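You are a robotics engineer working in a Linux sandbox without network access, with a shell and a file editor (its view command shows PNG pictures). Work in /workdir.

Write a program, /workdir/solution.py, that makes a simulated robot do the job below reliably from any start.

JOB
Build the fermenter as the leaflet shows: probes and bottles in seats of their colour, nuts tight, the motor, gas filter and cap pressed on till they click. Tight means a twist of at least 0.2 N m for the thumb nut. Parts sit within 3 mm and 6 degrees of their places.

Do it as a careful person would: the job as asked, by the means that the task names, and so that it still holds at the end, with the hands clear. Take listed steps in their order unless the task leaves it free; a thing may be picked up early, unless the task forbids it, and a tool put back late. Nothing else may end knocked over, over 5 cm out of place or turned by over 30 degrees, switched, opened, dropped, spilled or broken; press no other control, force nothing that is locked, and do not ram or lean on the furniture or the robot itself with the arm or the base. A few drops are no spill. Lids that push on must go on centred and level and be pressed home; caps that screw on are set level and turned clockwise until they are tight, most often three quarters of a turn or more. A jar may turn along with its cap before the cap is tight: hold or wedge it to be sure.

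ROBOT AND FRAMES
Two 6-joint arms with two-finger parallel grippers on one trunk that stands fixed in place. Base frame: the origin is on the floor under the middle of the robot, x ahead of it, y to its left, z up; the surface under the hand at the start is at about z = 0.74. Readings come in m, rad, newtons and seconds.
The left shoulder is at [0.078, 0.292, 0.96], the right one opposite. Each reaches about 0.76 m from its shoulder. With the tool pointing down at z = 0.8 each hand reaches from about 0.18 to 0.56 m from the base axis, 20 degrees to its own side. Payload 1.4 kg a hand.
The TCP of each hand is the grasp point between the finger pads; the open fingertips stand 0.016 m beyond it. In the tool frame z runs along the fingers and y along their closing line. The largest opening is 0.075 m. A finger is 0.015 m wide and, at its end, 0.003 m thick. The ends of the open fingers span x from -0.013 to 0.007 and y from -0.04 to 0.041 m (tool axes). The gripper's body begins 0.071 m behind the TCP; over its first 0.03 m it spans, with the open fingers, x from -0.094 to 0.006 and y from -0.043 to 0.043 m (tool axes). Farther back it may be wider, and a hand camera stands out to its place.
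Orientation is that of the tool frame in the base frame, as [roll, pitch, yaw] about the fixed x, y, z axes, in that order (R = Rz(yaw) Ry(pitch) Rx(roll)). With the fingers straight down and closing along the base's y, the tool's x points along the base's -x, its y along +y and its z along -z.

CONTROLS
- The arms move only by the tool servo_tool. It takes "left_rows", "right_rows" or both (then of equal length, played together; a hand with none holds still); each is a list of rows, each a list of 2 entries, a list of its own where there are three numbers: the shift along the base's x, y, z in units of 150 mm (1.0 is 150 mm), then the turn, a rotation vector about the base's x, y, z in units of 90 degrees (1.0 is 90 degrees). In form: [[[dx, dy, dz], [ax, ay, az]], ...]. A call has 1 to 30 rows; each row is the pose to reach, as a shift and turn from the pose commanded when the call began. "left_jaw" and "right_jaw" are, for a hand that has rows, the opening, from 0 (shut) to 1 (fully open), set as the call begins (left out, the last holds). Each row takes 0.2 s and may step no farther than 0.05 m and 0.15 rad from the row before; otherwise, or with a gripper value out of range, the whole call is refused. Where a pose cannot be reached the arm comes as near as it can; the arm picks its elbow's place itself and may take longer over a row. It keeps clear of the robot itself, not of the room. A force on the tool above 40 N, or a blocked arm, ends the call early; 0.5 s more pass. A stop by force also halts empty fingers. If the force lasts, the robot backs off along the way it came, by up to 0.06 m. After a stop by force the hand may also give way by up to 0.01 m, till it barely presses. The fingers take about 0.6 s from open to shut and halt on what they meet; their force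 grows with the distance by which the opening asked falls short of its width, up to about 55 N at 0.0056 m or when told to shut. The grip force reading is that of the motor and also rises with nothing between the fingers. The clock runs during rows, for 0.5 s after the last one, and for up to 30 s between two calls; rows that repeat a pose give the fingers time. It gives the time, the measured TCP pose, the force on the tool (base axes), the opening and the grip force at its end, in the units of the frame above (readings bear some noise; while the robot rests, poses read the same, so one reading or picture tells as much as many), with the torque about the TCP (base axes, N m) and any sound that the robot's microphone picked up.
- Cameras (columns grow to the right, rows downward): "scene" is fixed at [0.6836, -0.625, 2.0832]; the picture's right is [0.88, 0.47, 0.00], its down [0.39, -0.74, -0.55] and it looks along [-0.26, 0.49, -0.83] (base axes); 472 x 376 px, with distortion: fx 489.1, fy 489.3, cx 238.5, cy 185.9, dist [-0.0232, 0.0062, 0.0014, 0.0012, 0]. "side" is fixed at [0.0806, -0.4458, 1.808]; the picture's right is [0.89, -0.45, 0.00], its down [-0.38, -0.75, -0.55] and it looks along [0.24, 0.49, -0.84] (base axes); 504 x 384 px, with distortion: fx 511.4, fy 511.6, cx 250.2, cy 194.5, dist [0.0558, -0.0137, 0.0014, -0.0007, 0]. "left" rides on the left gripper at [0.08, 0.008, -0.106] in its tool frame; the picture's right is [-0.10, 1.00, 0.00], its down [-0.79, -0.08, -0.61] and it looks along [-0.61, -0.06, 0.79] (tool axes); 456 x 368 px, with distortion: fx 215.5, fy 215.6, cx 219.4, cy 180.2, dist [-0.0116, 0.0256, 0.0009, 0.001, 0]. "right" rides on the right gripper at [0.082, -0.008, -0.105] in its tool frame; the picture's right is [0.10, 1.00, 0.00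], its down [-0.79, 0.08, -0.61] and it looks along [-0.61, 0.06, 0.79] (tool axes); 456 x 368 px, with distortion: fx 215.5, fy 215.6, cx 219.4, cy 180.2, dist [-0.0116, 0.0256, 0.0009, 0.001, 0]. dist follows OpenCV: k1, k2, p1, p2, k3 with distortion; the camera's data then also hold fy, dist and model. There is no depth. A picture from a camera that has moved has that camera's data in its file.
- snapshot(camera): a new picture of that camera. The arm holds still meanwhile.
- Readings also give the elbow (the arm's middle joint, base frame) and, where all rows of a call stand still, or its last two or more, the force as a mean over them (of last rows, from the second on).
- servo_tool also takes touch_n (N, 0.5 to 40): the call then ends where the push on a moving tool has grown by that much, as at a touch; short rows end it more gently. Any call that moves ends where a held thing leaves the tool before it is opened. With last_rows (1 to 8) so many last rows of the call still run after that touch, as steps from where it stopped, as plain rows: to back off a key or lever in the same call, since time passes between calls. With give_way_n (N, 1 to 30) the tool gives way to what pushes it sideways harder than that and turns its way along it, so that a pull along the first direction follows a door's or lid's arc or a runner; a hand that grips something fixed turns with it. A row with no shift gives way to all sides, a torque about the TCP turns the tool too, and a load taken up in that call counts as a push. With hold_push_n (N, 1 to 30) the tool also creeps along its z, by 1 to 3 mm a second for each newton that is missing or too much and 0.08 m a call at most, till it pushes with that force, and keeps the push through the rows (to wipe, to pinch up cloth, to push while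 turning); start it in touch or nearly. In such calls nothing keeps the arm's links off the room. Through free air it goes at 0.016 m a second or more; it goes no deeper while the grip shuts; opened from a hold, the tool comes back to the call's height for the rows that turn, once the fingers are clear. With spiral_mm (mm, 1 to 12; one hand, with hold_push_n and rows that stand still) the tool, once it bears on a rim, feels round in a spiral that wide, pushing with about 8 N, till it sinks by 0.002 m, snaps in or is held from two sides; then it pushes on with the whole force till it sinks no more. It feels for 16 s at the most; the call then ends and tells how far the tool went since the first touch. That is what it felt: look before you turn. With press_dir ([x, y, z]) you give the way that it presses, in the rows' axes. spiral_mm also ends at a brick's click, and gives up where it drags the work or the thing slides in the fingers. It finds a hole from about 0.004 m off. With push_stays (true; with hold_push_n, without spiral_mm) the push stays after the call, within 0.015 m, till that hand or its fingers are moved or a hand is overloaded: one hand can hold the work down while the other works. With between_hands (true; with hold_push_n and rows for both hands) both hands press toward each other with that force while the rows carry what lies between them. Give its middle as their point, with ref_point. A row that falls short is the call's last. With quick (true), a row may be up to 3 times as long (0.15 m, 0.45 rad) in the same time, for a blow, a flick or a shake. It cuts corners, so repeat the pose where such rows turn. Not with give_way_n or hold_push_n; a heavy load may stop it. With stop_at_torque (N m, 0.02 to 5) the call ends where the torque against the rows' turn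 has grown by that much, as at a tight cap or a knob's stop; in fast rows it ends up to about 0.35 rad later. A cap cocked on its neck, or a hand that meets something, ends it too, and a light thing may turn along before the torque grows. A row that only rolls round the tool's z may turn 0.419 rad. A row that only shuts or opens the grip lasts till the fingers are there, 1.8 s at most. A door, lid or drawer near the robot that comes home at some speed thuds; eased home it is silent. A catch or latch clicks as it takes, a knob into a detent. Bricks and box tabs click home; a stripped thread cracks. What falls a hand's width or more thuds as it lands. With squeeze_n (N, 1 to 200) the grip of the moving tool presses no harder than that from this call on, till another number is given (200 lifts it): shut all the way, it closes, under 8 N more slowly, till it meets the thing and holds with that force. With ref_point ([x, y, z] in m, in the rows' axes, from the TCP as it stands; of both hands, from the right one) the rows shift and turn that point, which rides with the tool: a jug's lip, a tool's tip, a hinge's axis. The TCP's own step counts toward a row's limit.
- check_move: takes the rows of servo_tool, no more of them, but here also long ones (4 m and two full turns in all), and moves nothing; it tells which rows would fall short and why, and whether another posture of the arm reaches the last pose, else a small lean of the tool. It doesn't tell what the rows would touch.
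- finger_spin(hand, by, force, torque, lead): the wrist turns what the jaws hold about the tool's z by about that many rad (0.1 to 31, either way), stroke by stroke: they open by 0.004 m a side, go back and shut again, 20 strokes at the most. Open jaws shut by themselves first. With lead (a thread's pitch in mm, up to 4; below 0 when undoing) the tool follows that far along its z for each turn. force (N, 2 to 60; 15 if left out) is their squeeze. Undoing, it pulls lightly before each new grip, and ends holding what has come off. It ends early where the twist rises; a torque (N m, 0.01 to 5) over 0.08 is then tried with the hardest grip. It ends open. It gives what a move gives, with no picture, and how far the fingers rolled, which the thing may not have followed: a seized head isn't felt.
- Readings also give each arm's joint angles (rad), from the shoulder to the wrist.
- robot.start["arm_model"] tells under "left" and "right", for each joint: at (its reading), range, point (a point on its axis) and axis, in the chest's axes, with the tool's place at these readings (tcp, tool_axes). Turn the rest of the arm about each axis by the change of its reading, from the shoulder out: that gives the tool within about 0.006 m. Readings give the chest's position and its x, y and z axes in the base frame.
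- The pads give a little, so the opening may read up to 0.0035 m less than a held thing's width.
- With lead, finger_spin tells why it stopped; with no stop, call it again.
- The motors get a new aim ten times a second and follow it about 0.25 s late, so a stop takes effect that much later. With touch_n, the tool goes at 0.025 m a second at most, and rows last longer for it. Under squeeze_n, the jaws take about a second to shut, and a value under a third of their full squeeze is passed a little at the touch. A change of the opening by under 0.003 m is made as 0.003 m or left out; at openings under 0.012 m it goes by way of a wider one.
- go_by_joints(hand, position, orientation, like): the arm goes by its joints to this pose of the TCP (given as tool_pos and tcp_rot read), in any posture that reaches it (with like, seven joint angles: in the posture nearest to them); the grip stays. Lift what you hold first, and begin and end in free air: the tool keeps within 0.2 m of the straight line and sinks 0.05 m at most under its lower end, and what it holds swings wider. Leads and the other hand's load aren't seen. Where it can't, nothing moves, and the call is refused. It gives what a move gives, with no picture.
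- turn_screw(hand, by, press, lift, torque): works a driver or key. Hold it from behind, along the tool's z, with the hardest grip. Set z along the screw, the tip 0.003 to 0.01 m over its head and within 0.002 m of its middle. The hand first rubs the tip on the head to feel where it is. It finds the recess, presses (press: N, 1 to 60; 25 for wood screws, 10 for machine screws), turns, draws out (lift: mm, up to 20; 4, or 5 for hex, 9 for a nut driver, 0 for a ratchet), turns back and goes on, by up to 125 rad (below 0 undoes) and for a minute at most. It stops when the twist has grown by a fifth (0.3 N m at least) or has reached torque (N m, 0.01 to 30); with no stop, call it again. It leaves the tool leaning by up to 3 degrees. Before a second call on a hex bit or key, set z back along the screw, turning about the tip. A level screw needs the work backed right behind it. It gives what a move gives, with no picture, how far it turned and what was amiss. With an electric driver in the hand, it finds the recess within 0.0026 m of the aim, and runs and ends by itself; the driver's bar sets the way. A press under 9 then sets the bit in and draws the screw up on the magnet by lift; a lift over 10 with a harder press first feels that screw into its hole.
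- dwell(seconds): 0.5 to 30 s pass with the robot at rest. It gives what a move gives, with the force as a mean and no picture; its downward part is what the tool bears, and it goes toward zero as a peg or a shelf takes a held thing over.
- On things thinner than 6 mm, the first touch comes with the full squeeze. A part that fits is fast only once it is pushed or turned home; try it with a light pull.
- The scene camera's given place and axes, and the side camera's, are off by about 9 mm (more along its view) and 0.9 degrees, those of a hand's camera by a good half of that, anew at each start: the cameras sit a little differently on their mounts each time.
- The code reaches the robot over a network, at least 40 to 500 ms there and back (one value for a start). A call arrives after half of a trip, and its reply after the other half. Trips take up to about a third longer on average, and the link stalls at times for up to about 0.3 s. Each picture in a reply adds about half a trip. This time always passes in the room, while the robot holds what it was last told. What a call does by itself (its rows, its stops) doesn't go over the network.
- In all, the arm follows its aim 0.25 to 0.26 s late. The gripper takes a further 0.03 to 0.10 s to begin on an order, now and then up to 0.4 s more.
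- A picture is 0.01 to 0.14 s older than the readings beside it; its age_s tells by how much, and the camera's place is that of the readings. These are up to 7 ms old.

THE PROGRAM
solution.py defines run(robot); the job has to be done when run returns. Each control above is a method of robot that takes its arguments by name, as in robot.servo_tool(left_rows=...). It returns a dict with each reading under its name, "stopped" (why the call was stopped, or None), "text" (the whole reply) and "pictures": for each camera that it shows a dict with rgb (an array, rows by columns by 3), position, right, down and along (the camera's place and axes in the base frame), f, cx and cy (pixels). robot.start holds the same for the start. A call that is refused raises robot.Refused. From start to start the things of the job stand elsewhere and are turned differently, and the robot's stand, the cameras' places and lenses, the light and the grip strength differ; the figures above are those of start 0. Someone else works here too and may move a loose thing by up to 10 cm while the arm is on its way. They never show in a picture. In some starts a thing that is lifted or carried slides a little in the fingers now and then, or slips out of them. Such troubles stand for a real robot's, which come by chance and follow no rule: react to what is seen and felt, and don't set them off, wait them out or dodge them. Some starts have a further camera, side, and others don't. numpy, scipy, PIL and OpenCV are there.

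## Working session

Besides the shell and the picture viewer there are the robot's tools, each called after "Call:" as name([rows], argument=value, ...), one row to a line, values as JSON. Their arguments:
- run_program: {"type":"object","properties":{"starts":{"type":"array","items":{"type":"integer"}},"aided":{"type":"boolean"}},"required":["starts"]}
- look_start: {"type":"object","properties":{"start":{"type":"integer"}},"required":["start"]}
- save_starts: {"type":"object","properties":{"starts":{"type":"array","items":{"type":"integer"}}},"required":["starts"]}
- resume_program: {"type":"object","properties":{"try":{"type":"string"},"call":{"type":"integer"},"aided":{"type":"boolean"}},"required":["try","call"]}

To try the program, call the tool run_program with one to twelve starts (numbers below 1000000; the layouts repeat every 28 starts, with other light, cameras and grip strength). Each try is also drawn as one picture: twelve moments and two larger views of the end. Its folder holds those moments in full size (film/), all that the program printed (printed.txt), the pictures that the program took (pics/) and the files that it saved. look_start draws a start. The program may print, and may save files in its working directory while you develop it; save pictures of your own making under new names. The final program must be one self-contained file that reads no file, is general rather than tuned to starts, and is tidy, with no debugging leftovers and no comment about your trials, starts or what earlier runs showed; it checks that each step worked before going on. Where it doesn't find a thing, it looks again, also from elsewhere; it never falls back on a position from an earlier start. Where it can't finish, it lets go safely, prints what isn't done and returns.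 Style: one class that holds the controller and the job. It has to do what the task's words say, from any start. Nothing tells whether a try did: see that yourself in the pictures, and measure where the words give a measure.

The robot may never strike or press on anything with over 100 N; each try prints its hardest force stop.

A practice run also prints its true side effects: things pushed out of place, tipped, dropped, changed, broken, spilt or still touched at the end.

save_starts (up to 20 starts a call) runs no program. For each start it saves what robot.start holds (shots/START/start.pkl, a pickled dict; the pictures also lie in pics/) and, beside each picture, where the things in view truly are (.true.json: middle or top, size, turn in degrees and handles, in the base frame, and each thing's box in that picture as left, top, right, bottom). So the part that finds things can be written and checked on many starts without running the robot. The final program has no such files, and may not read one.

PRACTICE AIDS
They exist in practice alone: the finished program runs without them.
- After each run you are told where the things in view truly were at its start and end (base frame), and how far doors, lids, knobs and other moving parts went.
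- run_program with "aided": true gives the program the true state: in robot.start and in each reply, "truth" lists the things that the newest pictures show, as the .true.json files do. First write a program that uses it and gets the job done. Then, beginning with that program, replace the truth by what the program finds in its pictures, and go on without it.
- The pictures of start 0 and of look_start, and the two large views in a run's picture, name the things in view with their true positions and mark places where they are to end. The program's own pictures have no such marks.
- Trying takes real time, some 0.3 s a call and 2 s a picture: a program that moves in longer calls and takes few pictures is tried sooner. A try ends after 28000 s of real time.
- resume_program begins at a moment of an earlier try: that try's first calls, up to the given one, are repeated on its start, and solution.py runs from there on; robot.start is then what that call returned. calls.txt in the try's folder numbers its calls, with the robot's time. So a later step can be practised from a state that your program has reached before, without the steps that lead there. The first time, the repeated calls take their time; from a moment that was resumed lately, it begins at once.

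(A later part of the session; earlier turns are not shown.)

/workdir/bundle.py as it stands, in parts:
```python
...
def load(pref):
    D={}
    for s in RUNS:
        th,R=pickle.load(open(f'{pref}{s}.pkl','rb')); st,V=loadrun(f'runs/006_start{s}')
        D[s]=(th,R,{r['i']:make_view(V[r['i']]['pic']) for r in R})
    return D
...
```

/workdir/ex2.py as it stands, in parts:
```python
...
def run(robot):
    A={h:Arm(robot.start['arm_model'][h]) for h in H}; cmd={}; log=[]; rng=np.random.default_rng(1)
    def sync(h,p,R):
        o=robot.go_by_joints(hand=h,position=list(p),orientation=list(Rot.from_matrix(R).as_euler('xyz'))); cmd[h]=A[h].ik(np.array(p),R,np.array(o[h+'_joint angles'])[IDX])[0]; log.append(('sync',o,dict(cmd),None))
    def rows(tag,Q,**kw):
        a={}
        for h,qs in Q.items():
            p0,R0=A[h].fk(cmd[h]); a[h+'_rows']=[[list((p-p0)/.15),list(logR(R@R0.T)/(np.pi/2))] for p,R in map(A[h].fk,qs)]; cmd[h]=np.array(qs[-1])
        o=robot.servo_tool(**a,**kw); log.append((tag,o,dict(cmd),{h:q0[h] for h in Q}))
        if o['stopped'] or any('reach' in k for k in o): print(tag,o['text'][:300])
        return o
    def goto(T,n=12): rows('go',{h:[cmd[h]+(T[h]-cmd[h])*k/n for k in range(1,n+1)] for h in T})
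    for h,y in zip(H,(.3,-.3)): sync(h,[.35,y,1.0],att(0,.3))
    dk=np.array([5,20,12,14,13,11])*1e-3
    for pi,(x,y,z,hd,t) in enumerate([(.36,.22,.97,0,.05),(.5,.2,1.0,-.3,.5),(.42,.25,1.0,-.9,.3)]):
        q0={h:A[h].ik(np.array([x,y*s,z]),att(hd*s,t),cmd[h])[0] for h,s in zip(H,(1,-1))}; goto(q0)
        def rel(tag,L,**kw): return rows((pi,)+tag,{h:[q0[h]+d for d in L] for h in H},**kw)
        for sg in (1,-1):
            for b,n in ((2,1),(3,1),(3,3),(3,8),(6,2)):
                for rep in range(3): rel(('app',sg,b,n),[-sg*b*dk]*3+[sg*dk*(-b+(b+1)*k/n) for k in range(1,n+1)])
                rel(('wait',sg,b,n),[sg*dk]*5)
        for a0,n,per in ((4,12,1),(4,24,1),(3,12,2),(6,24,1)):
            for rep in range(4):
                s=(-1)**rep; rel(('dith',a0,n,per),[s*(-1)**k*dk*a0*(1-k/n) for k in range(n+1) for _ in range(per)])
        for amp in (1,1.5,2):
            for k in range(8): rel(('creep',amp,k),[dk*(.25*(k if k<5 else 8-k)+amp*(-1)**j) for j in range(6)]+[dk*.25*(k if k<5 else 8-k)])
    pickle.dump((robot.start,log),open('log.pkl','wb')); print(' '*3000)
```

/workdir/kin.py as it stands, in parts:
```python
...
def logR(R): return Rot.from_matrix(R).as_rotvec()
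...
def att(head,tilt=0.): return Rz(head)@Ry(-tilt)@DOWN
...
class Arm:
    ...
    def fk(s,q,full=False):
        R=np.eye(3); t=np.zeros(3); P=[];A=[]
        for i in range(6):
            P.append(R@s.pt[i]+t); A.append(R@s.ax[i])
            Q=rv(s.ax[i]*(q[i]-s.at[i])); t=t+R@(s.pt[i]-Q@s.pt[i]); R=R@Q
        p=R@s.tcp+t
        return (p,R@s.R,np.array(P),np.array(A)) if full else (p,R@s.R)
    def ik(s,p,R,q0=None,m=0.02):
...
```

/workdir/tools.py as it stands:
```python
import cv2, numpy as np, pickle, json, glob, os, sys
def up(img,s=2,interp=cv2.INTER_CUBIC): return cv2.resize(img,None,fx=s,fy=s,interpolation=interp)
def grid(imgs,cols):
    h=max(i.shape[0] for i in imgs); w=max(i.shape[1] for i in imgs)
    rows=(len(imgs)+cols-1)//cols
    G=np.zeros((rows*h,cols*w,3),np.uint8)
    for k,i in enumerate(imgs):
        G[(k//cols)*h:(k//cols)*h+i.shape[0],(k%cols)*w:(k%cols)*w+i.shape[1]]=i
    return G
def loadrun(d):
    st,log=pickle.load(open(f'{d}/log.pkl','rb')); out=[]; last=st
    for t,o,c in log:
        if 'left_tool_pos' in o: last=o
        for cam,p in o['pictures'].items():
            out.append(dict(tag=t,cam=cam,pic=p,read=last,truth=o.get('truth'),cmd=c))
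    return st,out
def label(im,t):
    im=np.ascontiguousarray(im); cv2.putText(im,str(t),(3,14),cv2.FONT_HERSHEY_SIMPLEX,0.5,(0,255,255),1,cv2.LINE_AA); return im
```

Call:
run_program(starts=[27], aided=true)

```text
start 27: the program crashed; ended at 12 s after 8 calls; force stops 0; side effects: none; picture: runs/007_start27/film.png
truly, at the start (base frame, m): culture vessel middle [0.474, 0.375, 0.792], turned 167.0 degrees; baffle cage middle [0.458, 0.646, 0.784], turned 73.0 degrees; sealing ring middle [0.285, 0.407, 0.748], turned -105.0 degrees; fermenter head middle [0.244, 0.606, 0.755], turned 104.0 degrees; stirrer middle [0.499, -0.052, 0.812], turned -142.0 degrees; blue acidity probe middle [0.431, -0.188, 0.83], turned -90.0 degrees; yellow temperature probe middle [0.431, -0.098, 0.83], turned -90.0 degrees; black sampling tube middle [0.431, -0.278, 0.823], turned -90.0 degrees; green gas tube middle [0.431, -0.143, 0.827], turned -90.0 degrees; red condenser middle [0.431, -0.233, 0.886], turned -90.0 degrees; acid bottle middle [0.3, -0.106, 0.778], turned -97.0 degrees; alkali bottle middle [0.226, -0.327, 0.778], turned 76.0 degrees; inoculum vial middle [0.323, -0.277, 0.772], turned -83.0 degrees; thumb nut middle [0.334, -0.048, 0.749], turned 143.0 degrees; thumb nut middle [0.176, 0.092, 0.749], turned -102.0 degrees; thumb nut middle [0.235, -0.091, 0.749], turned 170.0 degrees
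truly, at the end (base frame, m): culture vessel middle [0.474, 0.375, 0.792], turned 167.0 degrees; baffle cage middle [0.458, 0.646, 0.784], turned 73.0 degrees; sealing ring middle [0.285, 0.407, 0.748], turned -105.0 degrees; fermenter head middle [0.244, 0.606, 0.755], turned 104.0 degrees; stirrer middle [0.499, -0.052, 0.812], turned -142.0 degrees; blue acidity probe middle [0.431, -0.188, 0.83], turned -90.0 degrees; yellow temperature probe middle [0.431, -0.098, 0.83], turned -90.0 degrees; black sampling tube middle [0.431, -0.278, 0.823], turned -90.0 degrees; green gas tube middle [0.431, -0.143, 0.827], turned -90.0 degrees; red condenser middle [0.431, -0.233, 0.886], turned -90.0 degrees; acid bottle middle [0.3, -0.106, 0.778], turned -97.0 degrees; alkali bottle middle [0.226, -0.327, 0.778], turned 76.0 degrees; inoculum vial middle [0.323, -0.277, 0.772], turned -83.0 degrees; thumb nut middle [0.334, -0.048, 0.749], turned 143.0 degrees; thumb nut middle [0.176, 0.092, 0.749], turned -102.0 degrees; thumb nut middle [0.235, -0.091, 0.749], turned 170.0 degrees
Traceback (most recent call last):
  File "solution.py", line 71, in run
    for rep in range(3): rel(('app',sg,b,n),[-sg*b*dk]*3+[sg*dk*(-b+(b+1)*k/n) for k in range(1,n+1)])
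                         ~~~^^^^^^^^^^^^^^^^^^^^^^^^^^^^^^^^^^^^^^^^^^^^^^^^^^^^^^^^^^^^^^^^^^^^^^^^^^
  File "solution.py", line 68, in rel
    def rel(tag,L,**kw): return rows((pi,)+tag,{h:[q0[h]+d for d in L] for h in H},**kw)
                                ~~~~^^^^^^^^^^^^^^^^^^^^^^^^^^^^^^^^^^^^^^^^^^^^^^^^^^^^
  File "solution.py", line 60, in rows
    o=robot.servo_tool(**a,**kw); log.append((tag,o,dict(cmd),{h:q0[h] for h in Q}))
Refused: row 1 steps farther than a row can; nothing moved
```

```bash
cd /workdir; python - <<'E'
s=open('ex2.py').read()
s=s.replace("o=robot.servo_tool(**a,**kw); log","try: o=robot.servo_tool(**a,**kw)\n        except robot.Refused: o=robot.servo_tool(**a,quick=True); o['quick']=1\n        log").replace("[5,20,12,14,13,11]","[5,20,-12,-14,13,11]")
open('ex2.py','w').write(s)
E
cat kin.py ex2.py > solution.py
cat > an2.py <<'E'
from kin import *
import sys
np.set_printoptions(precision=1,suppress=True,linewidth=170)
st,log=pickle.load(open(sys.argv[1]+'/log.pkl','rb')); h=sys.argv[2]; A=Arm(st['arm_model'][h]); t0=0
for tag,o,cmd,q0 in log:
    dt=o['time_s']-t0;t0=o['time_s']
    if q0 is None or not eval(sys.argv[3]): continue
    p=np.array(o[h+'_tool_pos']);q=A.ik(p,Rot.from_euler('xyz',o[h+'_tcp_rot']).as_matrix(),q0[h],0)[0]
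    print(*tag,((q-q0[h])*1000).round().astype(int),(p-A.fk(q0[h])[0])*1000,round(dt,1),'Q'*o.get('quick',0))
E
```

```text
(no output)
```

Call:
run_program(starts=[27], aided=true)

```text
start 27: the program ran to its end; ended at 658 s after 299 calls; force stops 0; side effects: none; picture: runs/008_start27/film.png
truly, at the start (base frame, m): culture vessel middle [0.474, 0.375, 0.792], turned 167.0 degrees; baffle cage middle [0.458, 0.646, 0.784], turned 73.0 degrees; sealing ring middle [0.285, 0.407, 0.748], turned -105.0 degrees; fermenter head middle [0.244, 0.606, 0.755], turned 104.0 degrees; stirrer middle [0.499, -0.052, 0.812], turned -142.0 degrees; blue acidity probe middle [0.431, -0.188, 0.83], turned -90.0 degrees; yellow temperature probe middle [0.431, -0.098, 0.83], turned -90.0 degrees; black sampling tube middle [0.431, -0.278, 0.823], turned -90.0 degrees; green gas tube middle [0.431, -0.143, 0.827], turned -90.0 degrees; red condenser middle [0.431, -0.233, 0.886], turned -90.0 degrees; acid bottle middle [0.3, -0.106, 0.778], turned -97.0 degrees; alkali bottle middle [0.226, -0.327, 0.778], turned 76.0 degrees; inoculum vial middle [0.323, -0.277, 0.772], turned -83.0 degrees; thumb nut middle [0.334, -0.048, 0.749], turned 143.0 degrees; thumb nut middle [0.176, 0.092, 0.749], turned -102.0 degrees; thumb nut middle [0.235, -0.091, 0.749], turned 170.0 degrees
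truly, at the end (base frame, m): culture vessel middle [0.474, 0.375, 0.792], turned 167.0 degrees; baffle cage middle [0.458, 0.646, 0.784], turned 73.0 degrees; sealing ring middle [0.285, 0.407, 0.748], turned -105.0 degrees; fermenter head middle [0.244, 0.606, 0.755], turned 104.0 degrees; stirrer middle [0.499, -0.052, 0.812], turned -142.0 degrees; blue acidity probe middle [0.431, -0.188, 0.83], turned -90.0 degrees; yellow temperature probe middle [0.431, -0.098, 0.83], turned -90.0 degrees; black sampling tube middle [0.431, -0.278, 0.823], turned -90.0 degrees; green gas tube middle [0.431, -0.143, 0.827], turned -90.0 degrees; red condenser middle [0.431, -0.233, 0.886], turned -90.0 degrees; acid bottle middle [0.3, -0.106, 0.778], turned -97.0 degrees; alkali bottle middle [0.226, -0.327, 0.778], turned 76.0 degrees; inoculum vial middle [0.323, -0.277, 0.772], turned -83.0 degrees; thumb nut middle [0.334, -0.048, 0.749], turned 143.0 degrees; thumb nut middle [0.176, 0.092, 0.749], turned -102.0 degrees; thumb nut middle [0.235, -0.091, 0.749], turned 170.0 degrees
```

```bash
cd /workdir; python an2.py runs/008_start27 left "tag[0]==0"
```

```text
0 app 1 2 1 [-1  6  7 -1 -2 -2] [-1.4  0.4 -3.2] 1.5 
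0 app 1 2 1 [-1  6 14 -7 -5 -2] [-1.7 -0.  -4.9] 1.7 
0 app 1 2 1 [ 2 10  9  1 -1  3] [-2.4 -0.4 -4.7] 1.5 
0 wait 1 2 1 [ 2 10  6 -3  1  6] [-0.8 -0.5 -4.2] 1.7 
0 app 1 3 1 [-2 12  9  3 -7 -2] [-2.8  0.1 -5.1] 1.6 
0 app 1 3 1 [-1  4 17 -2 -6 -3] [-3.7  0.3 -4.9] 1.5 
0 app 1 3 1 [ 0  9 14 -1 -3 -2] [-3.   0.3 -5.5] 1.5 
0 wait 1 3 1 [ 0 10  8 -6  1  2] [-0.3 -0.  -4.8] 1.7 
0 app 1 3 3 [-3  1 13 -4 -4 -2] [-2.   0.8 -3.2] 2.0 
0 app 1 3 3 [-3  2 14 -8 -1 -2] [-1.4  1.  -3.8] 2.1 
0 app 1 3 3 [-1  2 12 -4 -2 -1] [-2.   0.4 -3.3] 2.0 
0 wait 1 3 3 [ 0  3  8 -5  0  1] [-0.7  0.3 -2.9] 1.7 
0 app 1 3 8 [-3  4  8 -5 -5 -4] [-0.7  0.4 -3.1] 2.9 
0 app 1 3 8 [ 3  5  8 -4  2  1] [-1.  -0.4 -3.4] 3.0 
0 app 1 3 8 [ 2  5  7 -3  2 -1] [-0.9 -0.1 -3.1] 2.9 
0 wait 1 3 8 [ 2  5  6 -7  2  2] [ 0.2 -0.3 -3. ] 1.8 
0 app 1 6 2 [ 0 14  2  3 -6 -5] [-1.3 -0.5 -4.4] 1.9 Q
0 app 1 6 2 [ 2 10  3 -2 -4  0] [-0.6 -1.2 -3.6] 2.0 Q
0 app 1 6 2 [ 2  9  2  6 -9 -4] [-2.3 -1.4 -2.9] 2.0 Q
0 wait 1 6 2 [ 2  9 -2  0 -3  0] [ 0.2 -1.2 -2.2] 1.7 
0 app -1 2 1 [ 1  3 -9  4  2  3] [ 1.2 -0.4  1. ] 1.5 
0 app -1 2 1 [ 2  0 -2  0  1  1] [ 0.4 -0.6  0.3] 1.6 
0 app -1 2 1 [-1  0 -2 -2 -1  1] [ 1.1 -0.2  0.3] 1.5 
0 wait -1 2 1 [-1 -4  0  4 -2  0] [-1.2  0.2  1.3] 1.7 
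0 app -1 3 1 [ 0 -9  0  2  1 -1] [-0.7  0.3  2.7] 1.8 
0 app -1 3 1 [  1 -13   3   1   0  -1] [-1.   0.1  3. ] 1.6 
0 app -1 3 1 [ 2 -7  2 -6  4  6] [ 0.7 -0.4  1.3] 1.6 
0 wait -1 3 1 [  0 -11   6   1  -3  -2] [-1.7  0.2  2. ] 1.7 
0 app -1 3 3 [ 1 -4  0 -1  0  0] [ 0.  -0.2  1. ] 2.0 
0 app -1 3 3 [ 0 -9  6 -5  2  2] [-0.1  0.1  1.2] 1.9 
0 app -1 3 3 [ 1 -3  3  3  1  2] [-1.5  0.1  0.1] 2.1 
0 wait -1 3 3 [ 0 -3  8  4 -1 -1] [-2.8  0.3 -0.6] 1.8 
0 app -1 3 8 [ 2 -1 -1  2  2  0] [-0.5 -0.1  0.6] 2.9 
0 app -1 3 8 [ 0  2 -2  6  0  1] [-0.7  0.3  0.1] 2.9 
0 app -1 3 8 [1 1 1 2 3 2] [-0.7  0.2 -0.5] 3.0 
0 wait -1 3 8 [2 0 3 4 0 0] [-1.8 -0.2 -0.5] 1.7 
0 app -1 6 2 [ 0 -9 -4 -1  9  7] [1.4 0.8 3.6] 2.0 Q
0 app -1 6 2 [-3 -7 -4 -4  7  3] [2.2 1.5 2.7] 1.9 Q
0 app -1 6 2 [ -2 -10  -1  -4   5   2] [1.4 1.1 3. ] 1.9 Q
0 wait -1 6 2 [ -2 -11   4   2  -3  -4] [-1.6  0.8  2.4] 1.8 
0 dith 4 12 1 [ 3  1  8 -4  0  2] [-1.4 -0.7 -2.4] 3.6 Q
0 dith 4 12 1 [ 1 -1 10 -3  0 -1] [-1.8  0.3 -2. ] 3.5 Q
0 dith 4 12 1 [ 1  2  2 -2 -1  1] [-0.2 -0.4 -1.2] 3.6 Q
0 dith 4 12 1 [ 0  4  4 -1  0  0] [-0.7  0.1 -2.1] 3.6 Q
0 dith 4 24 1 [ 1  3  2  1 -1 -1] [-0.9 -0.2 -1.5] 5.9 Q
0 dith 4 24 1 [ 1  1  5 -1 -1 -1] [-0.9 -0.1 -1.3] 6.0 Q
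0 dith 4 24 1 [ 0  2  2  0 -1  0] [-0.5 -0.  -1.1] 6.0 Q
0 dith 4 24 1 [ 0  1  7 -4  0  1] [-0.8 -0.  -1.9] 5.9 Q
0 dith 3 12 2 [-3  4  2  2  2 -1] [-0.7  1.3 -1.7] 6.0 
0 dith 3 12 2 [ 0  5  2 -1  1 -1] [-0.1  0.3 -1.9] 5.9 
0 dith 3 12 2 [2 3 3 1 0 1] [-1.  -0.4 -1.3] 6.0 
0 dith 3 12 2 [ 0  5  5  1  2 -1] [-1.4  0.7 -2.7] 5.9 
0 dith 6 24 1 [-2  4 -2  1  0 -3] [ 0.3  0.5 -0.7] 6.0 Q
0 dith 6 24 1 [ 1  1  4  0 -1  0] [-1.1 -0.3 -1.1] 5.9 Q
0 dith 6 24 1 [ 2  2 -1  2  0  3] [-0.3 -0.8 -0.4] 6.0 Q
0 dith 6 24 1 [ 0 -4 15 -3  0  3] [-2.9  0.6 -2.4] 6.0 Q
0 creep 1 0 [ 0 -3  7 -2 -1  2] [-1.4 -0.  -0.9] 2.1 
0 creep 1 1 [ 2 -1  6 -2  1  4] [-1.2 -0.4 -1.2] 2.1 
0 creep 1 2 [ 1  4  5 -3  0  3] [-0.6 -0.3 -2.3] 2.2 
0 creep 1 3 [ 2  9  0 -5  2  5] [ 1.2 -0.7 -2.6] 2.1 
0 creep 1 4 [  2  12   2 -10   2   5] [ 2.  -0.9 -4.3] 2.1 
0 creep 1 5 [ 1 13  1 -9  3  7] [ 2.  -0.7 -4.2] 2.2 
0 creep 1 6 [ 1 12  1 -9  3  6] [ 2.1 -0.5 -4.1] 2.1 
0 creep 1 7 [-1 12  1 -3  2  4] [ 0.9  0.2 -3.6] 2.1 
0 creep 1.5 0 [1 8 0 0 2 2] [-0.1 -0.  -2.4] 2.4 
0 creep 1.5 1 [0 8 0 0 2 4] [-0.1 -0.  -2.4] 2.1 
0 creep 1.5 2 [ 2  9 -2 -6  4  5] [ 1.8 -0.6 -2.5] 2.1 
0 creep 1.5 3 [  2  11   0 -11   4   6] [ 2.6 -0.9 -3.5] 2.1 
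0 creep 1.5 4 [  4  19  -6 -13   9   8] [ 4.7 -1.3 -4.8] 2.2 
0 creep 1.5 5 [ 6 21 -7 -9  8  7] [ 3.9 -1.7 -5. ] 2.1 
0 creep 1.5 6 [ 2 20 -6 -7  7  5] [ 3.3 -0.3 -4.7] 2.2 
0 creep 1.5 7 [ 2 15 -5 -1  7  3] [ 1.6  0.1 -3.5] 2.3 
0 creep 2 0 [ 0  4 -5  4  2  0] [ 0.3  0.1 -0.1] 2.1 
0 creep 2 1 [ 2  5 -2 -3  2  3] [ 1.2 -0.8 -1.1] 2.1 
0 creep 2 2 [ 1 12 -4 -7  6  3] [ 2.7 -0.3 -2.9] 2.2 
0 creep 2 3 [  3  12  -3 -13   8   5] [ 3.9 -0.9 -3.3] 2.2 
0 creep 2 4 [  4  20  -3 -12  11   9] [ 4.  -0.7 -5.5] 2.1 
0 creep 2 5 [ 3 19 -5 -6  9  7] [ 2.9 -0.3 -4.6] 2.1 
0 creep 2 6 [ 2 13 -3 -5  7  4] [ 1.9 -0.3 -3.4] 2.2 
0 creep 2 7 [ 2  7 -4  2  1  1] [ 0.4 -0.6 -1.3] 2.1 
```

```bash
cd /workdir; python an2.py runs/008_start27 right "tag[1]=='dith' and tag[2]==4" ; python - <<'E'
s=open('ex2.py').read()
s=s[:s.index("    for h,y in zip(H")]+'''
    h='right'; sync(h,[.35,-.45,.9],att(-.4,.1)); dk=np.array([5,20,-12,-14,13,11])*1e-3
    for pi,(x,y,t) in enumerate([(.35,-.45,0),(.5,-.45,.5)]):
        def ik(z): return A[h].ik(np.array([x,y,z]),att(-.4,t),cmd[h])[0]
        q0={h:ik(.8)}; goto(q0); rows((pi,'shut'),{h:[q0[h]]*3},right_jaw=0)
        for k in range(3): rows((pi,'wait'),{h:[q0[h]]*15})
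        z0=.8
        for z in (.77,.76,.75,.74,.73,.71,.69,.69,.67,.69,.72,.75,.8):
            q0={h:ik(z)}; o=rows((pi,'press',z),{h:[ik(z0+(z-z0)*k/4) for k in (1,2,3,4,4,4,4)]}); z0=z
            if o['stopped']: sync(h,[x,y,.8],att(-.4,t)); break
        for amp in (0,2,3):
          for rep in range(2):
            rows((pi,'up'),{h:[ik(z) for z in (.82,.84,.84)]}); q0={h:ik(.8)}
            rows((pi,'ddown',amp),{h:[ik(.84-.04*min(1,k/14))+dk*amp*(-1)**k*min(1,(22-k)/6) for k in range(1,23)]})
    pickle.dump((robot.start,log),open('log.pkl','wb')); print(' '*3000)
'''
open('ex3.py','w').write(s)
s=open('an2.py').read().replace("'Q'*o.get('quick',0))","'Q'*o.get('quick',0),o[h+'_ft_force'],(lambda p,R,P,Ax:np.vstack([np.cross(Ax,p-P).T,Ax.T]).T@np.r_[o[h+'_ft_force'],o[h+'_moment']])(*A.fk(q,True)))")
open('an3.py','w').write(s)
E
cat kin.py ex3.py > solution.py
```

```text
0 dith 4 12 1 [-1 -1  7 -1 -2 -3] [-1.5 -0.5 -1.5] 3.6 Q
0 dith 4 12 1 [-2  3  4  0 -1 -1] [-0.6 -0.8 -1.6] 3.5 Q
0 dith 4 12 1 [ 0  1  5 -3 -1 -1] [-0.4  0.  -1.5] 3.6 Q
0 dith 4 12 1 [-2  2  8 -4 -2  0] [-0.9 -0.4 -2.3] 3.6 Q
0 dith 4 24 1 [ 0  0  8 -4 -1 -1] [-0.9 -0.2 -1.9] 5.9 Q
0 dith 4 24 1 [-2  3  1  1 -1  2] [-0.5 -0.5 -1.2] 6.0 Q
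0 dith 4 24 1 [-1  3  1  1 -2 -2] [-0.6 -0.3 -1.1] 6.0 Q
0 dith 4 24 1 [-2  4  2 -1 -1  2] [-0.1 -0.4 -1.6] 5.9 Q
1 dith 4 12 1 [ 0  1 12 -5 -1 -1] [-1.4 -0.1 -3.9] 3.5 Q
1 dith 4 12 1 [ 0  2  3 -2  0  0] [ 0.  -0.2 -1.7] 3.6 Q
1 dith 4 12 1 [ 0  6  7 -3 -3 -4] [-0.6  0.  -4.6] 3.5 Q
1 dith 4 12 1 [ 0  1  6 -1  2  1] [-0.9 -0.3 -2.3] 3.6 Q
1 dith 4 24 1 [2 2 4 0 2 2] [-0.8  0.3 -2.1] 6.0 Q
1 dith 4 24 1 [ 0  3  3  0  1 -1] [-0.4 -0.2 -2.4] 5.9 Q
1 dith 4 24 1 [ 0  3  3  1 -3  1] [-0.6  0.2 -2.2] 6.0 Q
1 dith 4 24 1 [ 2  2  2 -2  2  1] [ 0.1  0.4 -1.4] 5.9 Q
2 dith 4 12 1 [2 5 1 0 1 0] [-0.1  0.4 -2. ] 3.5 Q
2 dith 4 12 1 [ 2  3  5  0  0 -1] [-1.   0.5 -2.2] 3.6 Q
2 dith 4 12 1 [ 2  0  7 -2  2  3] [-1.2  0.3 -1.9] 3.6 Q
2 dith 4 12 1 [1 2 5 0 0 1] [-1.1  0.2 -2. ] 3.5 Q
2 dith 4 24 1 [ 1  0  7 -2 -1  2] [-1.2  0.4 -1.9] 6.0 Q
2 dith 4 24 1 [ 0 -1  7  1  0  1] [-1.8  0.  -1.7] 5.9 Q
2 dith 4 24 1 [ 0  0  6 -3  1  1] [-0.6 -0.2 -1.6] 6.0 Q
2 dith 4 24 1 [0 3 3 2 1 2] [-1.2 -0.1 -2.1] 5.9 Q
```

Call:
run_program(starts=[27], aided=true)

```text
start 27: the program ran to its end; ended at 146 s after 53 calls; force stops 2, the hardest at 42 N; side effects: none; picture: runs/009_start27/film.png
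truly, at the start (base frame, m): culture vessel middle [0.474, 0.375, 0.792], turned 167.0 degrees; baffle cage middle [0.458, 0.646, 0.784], turned 73.0 degrees; sealing ring middle [0.285, 0.407, 0.748], turned -105.0 degrees; fermenter head middle [0.244, 0.606, 0.755], turned 104.0 degrees; stirrer middle [0.499, -0.052, 0.812], turned -142.0 degrees; blue acidity probe middle [0.431, -0.188, 0.83], turned -90.0 degrees; yellow temperature probe middle [0.431, -0.098, 0.83], turned -90.0 degrees; black sampling tube middle [0.431, -0.278, 0.823], turned -90.0 degrees; green gas tube middle [0.431, -0.143, 0.827], turned -90.0 degrees; red condenser middle [0.431, -0.233, 0.886], turned -90.0 degrees; acid bottle middle [0.3, -0.106, 0.778], turned -97.0 degrees; alkali bottle middle [0.226, -0.327, 0.778], turned 76.0 degrees; inoculum vial middle [0.323, -0.277, 0.772], turned -83.0 degrees; thumb nut middle [0.334, -0.048, 0.749], turned 143.0 degrees; thumb nut middle [0.176, 0.092, 0.749], turned -102.0 degrees; thumb nut middle [0.235, -0.091, 0.749], turned 170.0 degrees
truly, at the end (base frame, m): culture vessel middle [0.474, 0.375, 0.792], turned 167.0 degrees; baffle cage middle [0.458, 0.646, 0.784], turned 73.0 degrees; sealing ring middle [0.285, 0.407, 0.748], turned -105.0 degrees; fermenter head middle [0.244, 0.606, 0.755], turned 104.0 degrees; stirrer middle [0.499, -0.052, 0.812], turned -142.0 degrees; blue acidity probe middle [0.431, -0.188, 0.83], turned -90.0 degrees; yellow temperature probe middle [0.431, -0.098, 0.83], turned -90.0 degrees; black sampling tube middle [0.431, -0.278, 0.823], turned -90.0 degrees; green gas tube middle [0.431, -0.143, 0.827], turned -90.0 degrees; red condenser middle [0.431, -0.233, 0.886], turned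 -90.0 degrees; acid bottle middle [0.3, -0.106, 0.778], turned -97.0 degrees; alkali bottle middle [0.226, -0.327, 0.778], turned 76.0 degrees; inoculum vial middle [0.323, -0.277, 0.772], turned -83.0 degrees; thumb nut middle [0.334, -0.048, 0.749], turned 143.0 degrees; thumb nut middle [0.176, 0.092, 0.749], turned -102.0 degrees; thumb nut middle [0.235, -0.091, 0.749], turned 170.0 degrees
```

```bash
cd /workdir; python an3.py runs/009_start27 right "tag[1]!='up'"
```

```text
g o [ -1 -23  -2   6  -3  -7] [ 2.5 -1.5  7.6] 3.1  [-0.5, 0.1, 1.1] [-0.  -0.2  0.   0.2  0.  -0. ]
0 shut [ -1 -14  -3   3  -3  -4] [ 2.2 -1.3  4.9] 1.7  [-0.7, 0.4, 0.6] [ 0.  -0.1  0.2  0.2 -0.  -0. ]
0 wait [ -1 -14  -2   3  -3  -3] [ 2.2 -1.2  4.8] 3.8  [-1.1, 0.7, 1.4] [ 0.  -0.2  0.3  0.4 -0.   0. ]
0 wait [ -1 -12  -4   4  -2  -3] [ 2.1 -1.1  4.6] 3.7  [-2.0, 0.2, 0.8] [-0.2  0.1  0.6  0.5  0.1 -0. ]
0 wait [ -1 -12  -3   4  -2  -4] [ 2.  -1.1  4.5] 3.7  [-0.7, 0.9, 0.5] [ 0.1 -0.   0.3  0.3 -0.1  0. ]
0 press 0.77 [ -2 -21  -6   9  -3  -4] [ 3.3 -1.9  7.6] 2.2  [0.5, -0.3, 1.4] [-0.  -0.5 -0.4 -0.1 -0.  -0. ]
0 press 0.76 [ -3 -18  -8   6  -3  -5] [ 4.7 -3.   7.1] 2.1  [0.6, -0.2, 1.5] [ 0.  -0.6 -0.5 -0.1 -0.  -0. ]
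0 press 0.75 [ -1 -21  -6   6  -3  -5] [ 4.8 -2.5  7.5] 2.1  [0.1, 0.7, 1.0] [ 0.2 -0.3 -0.   0.1 -0.1  0. ]
0 press 0.74 [ -1 -42  -9  30  -3  -6] [ 4.8 -2.6 15.5] 2.2  [-1.1, 0.5, 8.0] [-0.  -2.1 -0.6  0.7 -0.  -0. ]
0 press 0.73 [ -1 -65 -13  60  -3  -5] [ 4.8 -2.5 24.5] 2.2  [-1.9, 0.8, 13.4] [-0.  -3.7 -1.   1.1  0.1 -0. ]
0 press 0.71 [  -2 -108  -33  136   -2   -6] [ 5.  -3.1 43.5] 2.1  [-3.4, 0.7, 25.4] [-0.3 -7.3 -2.4  1.8  0.1 -0. ]
0 press 0.69 [  -1 -142  -47  210   -2   -4] [ 3.4 -1.9 59.4] 2.1  [-3.4, 2.8, 36.2] [  0.3 -10.6  -3.4   2.6  -0.1   0.1]
0 press 0.69 [  -1 -142  -47  210   -2   -4] [ 3.4 -1.9 59.4] 2.2  [-3.1, 2.8, 35.8] [  0.4 -10.5  -3.5   2.5  -0.1   0. ]
0 press 0.67 [  -3 -210  -56  289    0   -5] [ 5.4 -4.  85.7] 1.3  [-0.6, 0.2, 3.9] [-0.  -1.1 -0.3  0.3  0.  -0. ]
0 ddown 0 [  0 -19 -13  14   0  -4] [ 3.9 -2.4  8.7] 5.2  [0.1, -0.9, 0.8] [-0.3 -0.3 -0.3 -0.1  0.1 -0. ]
0 ddown 0 [ -1 -16 -13  13   0  -4] [ 3.6 -2.5  7.6] 5.1  [-0.4, 0.0, 1.0] [-0.1 -0.2 -0.   0.1  0.  -0. ]
0 ddown 2 [-2 -6 -4  5 -1  2] [ 0.9 -1.   2.6] 5.1  [0.1, -0.3, 0.3] [-0.1 -0.1 -0.1 -0.   0.  -0. ]
0 ddown 2 [-1 -8  6  0  0 -1] [-1.1  0.2  1.5] 5.2  [-1.1, 0.3, 0.5] [-0.1 -0.   0.3  0.2  0.  -0. ]
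0 ddown 3 [0 4 0 1 0 1] [-0.8  0.3 -1.3] 5.2  [-0.1, 0.3, 0.1] [ 0.1 -0.   0.1  0.  -0.   0. ]
0 ddown 3 [-1  2  8 -5  0 -3] [-2.2  0.5 -2. ] 5.1  [-1.4, 0.6, 0.2] [-0.   0.1  0.5  0.3  0.   0. ]
g o [ -4 -20  13  23  -8  -6] [-6.9  1.3  3.5] 3.2  [-1.9, 0.6, 0.8] [-0.  -0.   0.5  0.4 -0.  -0. ]
1 shut [ -4 -19  11  16  -6  -3] [-4.8  0.7  4.2] 1.3  [-1.7, 1.4, 0.5] [ 0.4  0.1  0.6  0.5 -0.1  0. ]
1 wait [ -3 -19  10  17  -7  -5] [-4.5  0.8  4.2] 3.7  [-2.3, -0.1, 1.4] [-0.3 -0.2  0.5  0.5  0.1 -0.1]
1 wait [ -3 -19  11  13  -7  -5] [-4.2  0.7  4.1] 3.7  [-2.2, -0.2, 1.0] [-0.4 -0.1  0.5  0.5  0.1 -0.1]
1 wait [ -3 -18   9  14  -7  -5] [-3.9  0.8  4.1] 3.8  [-1.2, -0.4, 1.5] [-0.3 -0.5 -0.   0.2  0.1 -0.1]
1 press 0.77 [ -4 -21 -11  14  -8  -4] [ 4.3 -2.  11.2] 2.2  [0.8, -0.7, 1.1] [-0.2 -0.6 -0.6 -0.3  0.  -0. ]
1 press 0.76 [ -3 -22 -13  17  -8  -4] [ 5.1 -2.1 12.2] 2.1  [0.3, 0.0, 0.9] [ 0.1 -0.4 -0.3 -0.1 -0.  -0. ]
1 press 0.75 [ -3 -22 -11  15  -8  -4] [ 5.2 -2.  11.7] 2.1  [-0.9, 0.1, 1.4] [-0.1 -0.4  0.   0.1  0.  -0. ]
1 press 0.74 [ -4 -37 -14  34  -9  -4] [ 5.2 -2.4 17.8] 2.2  [-2.6, 0.9, 6.7] [ 0.  -2.4 -0.6  0.2 -0.  -0. ]
1 press 0.73 [ -3 -62 -16  62  -6  -4] [ 5.2 -2.3 27.3] 2.1  [-5.0, 2.1, 12.4] [ 0.2 -4.4 -1.1  0.4 -0.1  0. ]
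1 press 0.71 [  -2 -114  -13  110   -4   -3] [ 5.2 -2.2 45.6] 2.2  [-13.0, 4.9, 24.8] [ 0.2 -8.2 -1.   1.4 -0.  -0.1]
1 press 0.69 [  -3 -172  -19  183   -3   -5] [ 5.5 -2.7 68. ] 1.8  [-2.5, 0.9, 6.2] [ 0.  -2.2 -0.6  0.2  0.  -0. ]
1 ddown 0 [ -3 -22 -11  15  -4  -3] [ 3.5 -1.9 11.9] 5.1  [-0.2, 0.2, 2.0] [ 0.  -0.8 -0.4 -0.  -0.   0. ]
1 ddown 0 [ -1 -20 -12  14  -2  -4] [ 3.7 -1.5 11.2] 5.2  [0.3, 1.0, 2.1] [ 0.5 -0.9 -0.6 -0.2 -0.2  0. ]
1 ddown 2 [-1 -8  0  0  0  2] [ 1.3 -1.   3.8] 5.2  [-1.1, -0.4, -1.0] [-0.4  0.6  0.6  0.3  0.1 -0. ]
1 ddown 2 [  0 -11   2  -1   0   1] [ 1.1 -0.5  4.5] 5.2  [-1.9, 0.9, 0.0] [ 0.1  0.3  0.8  0.5 -0.1  0. ]
1 ddown 3 [-1 -3 -4  8 -1  2] [ 0.  -0.5  1.8] 5.1  [1.0, -0.8, -0.7] [-0.2  0.1 -0.2 -0.2  0.1 -0. ]
1 ddown 3 [-1 -4  7 -5 -1  1] [-1.   0.2 -0.1] 5.1  [-0.5, 0.9, 0.3] [ 0.3 -0.   0.2  0.1 -0.1  0. ]
```

```bash
cd /workdir
python - <<'E'
s=open('ex2.py').read()
s=s[:s.index("    dk=")]+'''
    def meas(o,h): return A[h].ik(np.array(o[h+'_tool_pos']),Rot.from_euler('xyz',o[h+'_tcp_rot']).as_matrix(),cmd[h],0)[0]
    for pi,(x,y,z,hd,t) in enumerate([(.36,.22,.97,0,.05),(.5,.2,1.0,-.5,.5)]):
        q0={h:A[h].ik(np.array([x,y*s,z]),att(hd*s,t),cmd[h])[0] for h,s in zip(H,(1,-1))}; home=dict(q0); goto(q0); o=log[-1][1]
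        for k in range(90):
            q0={h:meas(o,h) for h in H}; n=(1,2,4)[k%3]
            d={h:np.array([0,0,0,1,1,1])*rng.uniform(.008,.04,6)*np.sign(home[h]-q0[h]+rng.normal(0,.02,6)) for h in H}
            if k%10==9: d={h:np.array([0,.045,0,0,0,0])*np.sign(home[h]-q0[h]) for h in H}; n=4
            o=rows(('pulse',n,d),{h:([q0[h]+d[h]*f for f in (.3,.6,.8,1)] if k%10==9 else [q0[h]+d[h]]*n)+[q0[h]+d[h]*.3] for h in H})
    pickle.dump((robot.start,log),open('log.pkl','wb')); print(' '*3000)
'''
open('ex4.py','w').write(s)
E
cat kin.py ex4.py > solution.py; python -c "import matplotlib; print(matplotlib.__version__)"
```

```text
Traceback (most recent call last):
  File "<string>", line 1, in <module>
    import matplotlib; print(matplotlib.__version__)
    ^^^^^^^^^^^^^^^^^
ModuleNotFoundError: No module named 'matplotlib'
```

Call:
run_program(starts=[27,20], aided=true)

```text
start 27: the program ran to its end; ended at 269 s after 184 calls; force stops 0; side effects: none; picture: runs/010_start27/film.png
truly, at the start (base frame, m): culture vessel middle [0.474, 0.375, 0.792], turned 167.0 degrees; baffle cage middle [0.458, 0.646, 0.784], turned 73.0 degrees; sealing ring middle [0.285, 0.407, 0.748], turned -105.0 degrees; fermenter head middle [0.244, 0.606, 0.755], turned 104.0 degrees; stirrer middle [0.499, -0.052, 0.812], turned -142.0 degrees; blue acidity probe middle [0.431, -0.188, 0.83], turned -90.0 degrees; yellow temperature probe middle [0.431, -0.098, 0.83], turned -90.0 degrees; black sampling tube middle [0.431, -0.278, 0.823], turned -90.0 degrees; green gas tube middle [0.431, -0.143, 0.827], turned -90.0 degrees; red condenser middle [0.431, -0.233, 0.886], turned -90.0 degrees; acid bottle middle [0.3, -0.106, 0.778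], turned -97.0 degrees; alkali bottle middle [0.226, -0.327, 0.778], turned 76.0 degrees; inoculum vial middle [0.323, -0.277, 0.772], turned -83.0 degrees; thumb nut middle [0.334, -0.048, 0.749], turned 143.0 degrees; thumb nut middle [0.176, 0.092, 0.749], turned -102.0 degrees; thumb nut middle [0.235, -0.091, 0.749], turned 170.0 degrees
truly, at the end (base frame, m): culture vessel middle [0.474, 0.375, 0.792], turned 167.0 degrees; baffle cage middle [0.458, 0.646, 0.784], turned 73.0 degrees; sealing ring middle [0.285, 0.407, 0.748], turned -105.0 degrees; fermenter head middle [0.244, 0.606, 0.755], turned 104.0 degrees; stirrer middle [0.499, -0.052, 0.812], turned -142.0 degrees; blue acidity probe middle [0.431, -0.188, 0.83], turned -90.0 degrees; yellow temperature probe middle [0.431, -0.098, 0.83], turned -90.0 degrees; black sampling tube middle [0.431, -0.278, 0.823], turned -90.0 degrees; green gas tube middle [0.431, -0.143, 0.827], turned -90.0 degrees; red condenser middle [0.431, -0.233, 0.886], turned -90.0 degrees; acid bottle middle [0.3, -0.106, 0.778], turned -97.0 degrees; alkali bottle middle [0.226, -0.327, 0.778], turned 76.0 degrees; inoculum vial middle [0.323, -0.277, 0.772], turned -83.0 degrees; thumb nut middle [0.334, -0.048, 0.749], turned 143.0 degrees; thumb nut middle [0.176, 0.092, 0.749], turned -102.0 degrees; thumb nut middle [0.235, -0.091, 0.749], turned 170.0 degrees

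start 20: the program ran to its end; ended at 263 s after 184 calls; force stops 0; side effects: none; picture: runs/010_start20/film.png
truly, at the start (base frame, m): culture vessel middle [0.498, 0.353, 0.792], turned -61.0 degrees; baffle cage middle [0.458, 0.525, 0.784], turned -22.0 degrees; sealing ring middle [0.326, 0.342, 0.748], turned 4.0 degrees; fermenter head middle [0.266, 0.541, 0.755], turned -92.0 degrees; stirrer middle [0.572, -0.289, 0.812], turned -72.0 degrees; blue acidity probe middle [0.481, -0.238, 0.83], turned -90.0 degrees; yellow temperature probe middle [0.481, -0.148, 0.83], turned -90.0 degrees; black sampling tube middle [0.481, -0.328, 0.823], turned -90.0 degrees; green gas tube middle [0.481, -0.193, 0.827], turned -90.0 degrees; red condenser middle [0.481, -0.283, 0.886], turned -90.0 degrees; acid bottle middle [0.574, -0.358, 0.778], turned 112.0 degrees; alkali bottle middle [0.314, -0.279, 0.778], turned 12.0 degrees; inoculum vial middle [0.217, -0.048, 0.772], turned 85.0 degrees; thumb nut middle [0.227, -0.226, 0.749], turned -149.0 degrees; thumb nut middle [0.594, -0.12, 0.749], turned -93.0 degrees; thumb nut middle [0.362, -0.078, 0.749], turned -160.0 degrees
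truly, at the end (base frame, m): culture vessel middle [0.498, 0.353, 0.792], turned -61.0 degrees; baffle cage middle [0.458, 0.525, 0.784], turned -22.0 degrees; sealing ring middle [0.326, 0.342, 0.748], turned 4.0 degrees; fermenter head middle [0.266, 0.541, 0.755], turned -92.0 degrees; stirrer middle [0.572, -0.289, 0.812], turned -72.0 degrees; blue acidity probe middle [0.481, -0.238, 0.83], turned -90.0 degrees; yellow temperature probe middle [0.481, -0.148, 0.83], turned -90.0 degrees; black sampling tube middle [0.481, -0.328, 0.823], turned -90.0 degrees; green gas tube middle [0.481, -0.193, 0.827], turned -90.0 degrees; red condenser middle [0.481, -0.283, 0.886], turned -90.0 degrees; acid bottle middle [0.574, -0.358, 0.778], turned 112.0 degrees; alkali bottle middle [0.314, -0.279, 0.778], turned 12.0 degrees; inoculum vial middle [0.217, -0.048, 0.772], turned 85.0 degrees; thumb nut middle [0.227, -0.226, 0.749], turned -149.0 degrees; thumb nut middle [0.594, -0.12, 0.749], turned -93.0 degrees; thumb nut middle [0.362, -0.078, 0.749], turned -160.0 degrees
```

```bash
cd /workdir; cat > an4.py <<'E'
from kin import *
from tools import *
np.set_printoptions(precision=1,suppress=True,linewidth=170)
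ims=[]
for d in sorted(glob.glob(sys.argv[1])):
  st,log=pickle.load(open(d+'/log.pkl','rb'))
  for h in('left','right'):
    A=Arm(st['arm_model'][h]); I=[np.full((260,420,3),255,np.uint8) for j in range(3)]; J2=[]
    for im in I:
        for a in range(0,41,10): cv2.line(im,(a*10,0),(a*10,260),(200,200,200)); cv2.line(im,(0,230-a*10),(420,230-a*10),(200,200,200))
    for tag,o,cmd,q0 in log:
        if tag[0]!='pulse': continue
        q=A.ik(np.array(o[h+'_tool_pos']),Rot.from_euler('xyz',o[h+'_tcp_rot']).as_matrix(),q0[h],0)[0]; dq=(q-q0[h])*1000; a=tag[2][h]*1000
        if a[1]: J2.append(dq*np.sign(a[1])); continue
        for j in range(3): cv2.circle(I[j],(int(abs(a[3+j])*10),int(230-dq[3+j]*np.sign(a[3+j])*10)),2,{1:(255,0,0),2:(0,160,0),4:(0,0,255)}[tag[1]],-1)
    ims+=I; print(d,h,np.mean(J2,0),np.std(J2,0))
cv2.imwrite('v/a.png',grid(ims,3))
E
python an4.py "runs/010_*"
```

```text
runs/010_start20 left [ 0.  18.1  0.   0.2  0.3 -0.1] [1.1 3.8 1.4 1.1 1.1 1. ]
runs/010_start20 right [-0.1 16.9 -0.5  0.7  0.1 -0.2] [0.9 4.9 1.3 1.3 0.9 0.9]
runs/010_start27 left [ 0.4 18.6 -0.5  0.5  0.4  0.2] [0.9 5.9 1.5 1.2 1.1 0.9]
runs/010_start27 right [ 0.1 15.8  0.2  0.2  0.5 -0.2] [0.9 5.3 1.9 1.7 1.3 1.2]
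```

View /workdir/v/a.png

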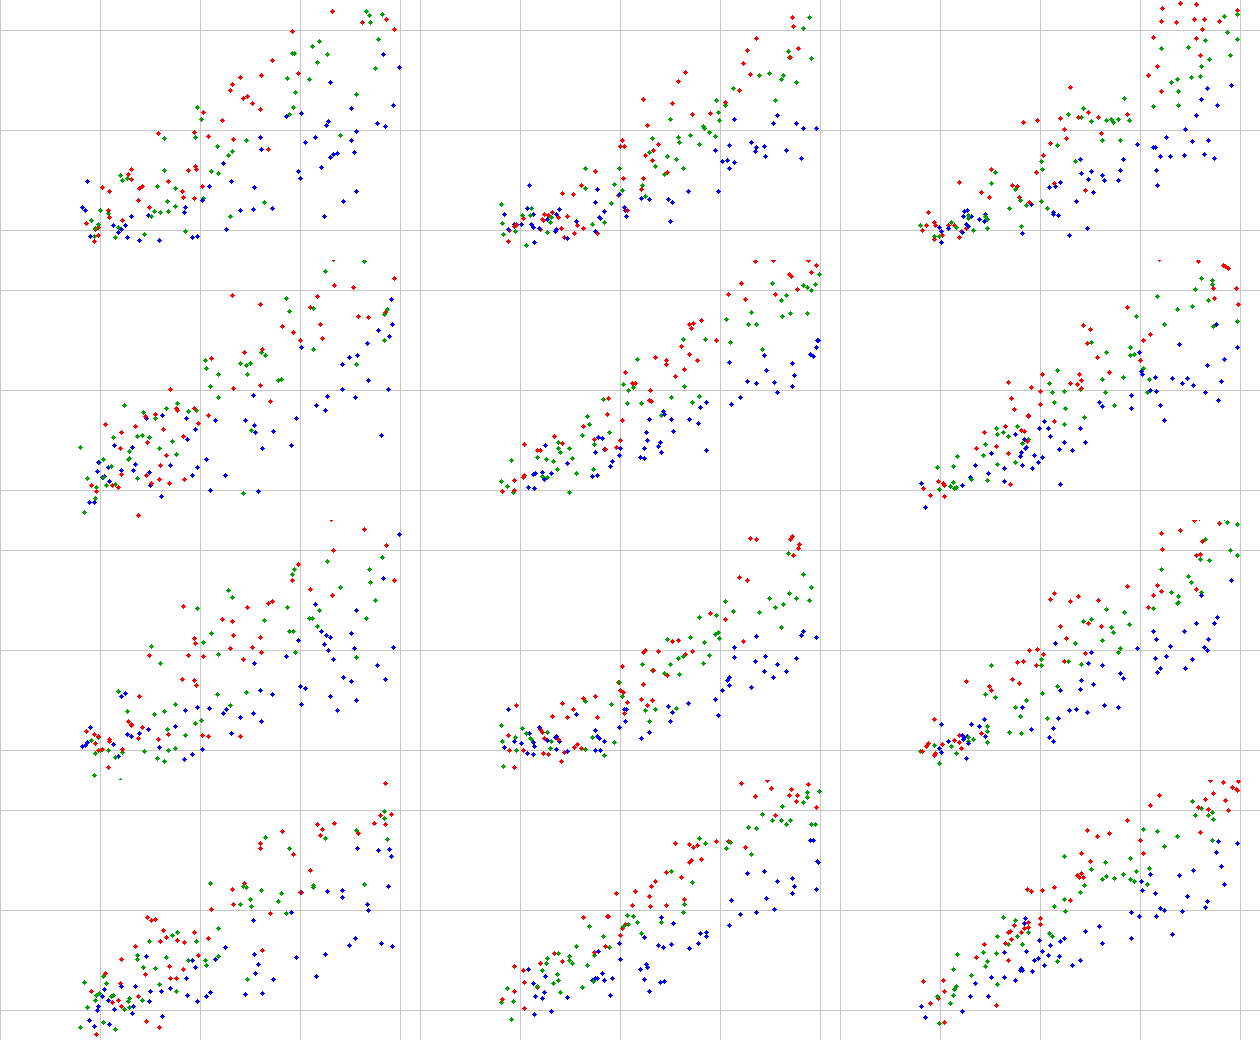

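```bash
cd /workdir
python - <<'E'
s=open('ex2.py').read()
s=s[:s.index("    for h,y in zip(H")]+'''
    sync('right',[.3,-.2,1.0],att(1.57,.6))
    for p,hd,t in (([.3,.05,.96],0,0),([.3,.05,.96],-1.57,0),([.3,.0,.96],.6,0)):
        sync('left',p,att(hd,t)); log.append(('hand',robot.snapshot(camera='right'),None,None))
    sync('right',[.25,-.5,1.0],att(0,.2))
    out=[]
    for y,z,hd,t in ((.09,.76,-90,0),(.09,.76,0,-20),(.09,.76,-150,15),(.09,.76,-150,0),(.09,.8,-90,0),(.09,.83,-90,0),(.09,.86,-90,0),(.09,.88,-90,0),(.09,.9,-90,0),(.3,.76,0,0),(.55,.76,90,0),(.62,.76,90,0)):
        p0=np.array([.32,y,.97]); R=att(np.radians(hd),np.radians(t))
        try: sync('left',p0,att(np.radians(np.clip(hd,-120,120)),.1))
        except robot.Refused as e: print('ref',y,hd); continue
        R0=A['left'].fk(cmd['left'])[1]; w=list(logR(R@R0.T)/(np.pi/2)); last=None
        for x in np.arange(.28,.09,-.01):
            o=robot.check_move(left_rows=[[list((np.array([xx,y,z])-p0)/.15),w] for xx in (max(x,.25),x)])
            if any('short' in k for k in o):
                last=o['text']
                if 'body' in last: break
        print(y,z,hd,t,round(x,2),(last or '')[:170].replace('\\n',' '))
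    pickle.dump((robot.start,[l[:3] for l in log]),open('log.pkl','wb'))
'''
open('ex5.py','w').write(s)
E
cat kin.py ex5.py > solution.py
```

```text
(no output)
```

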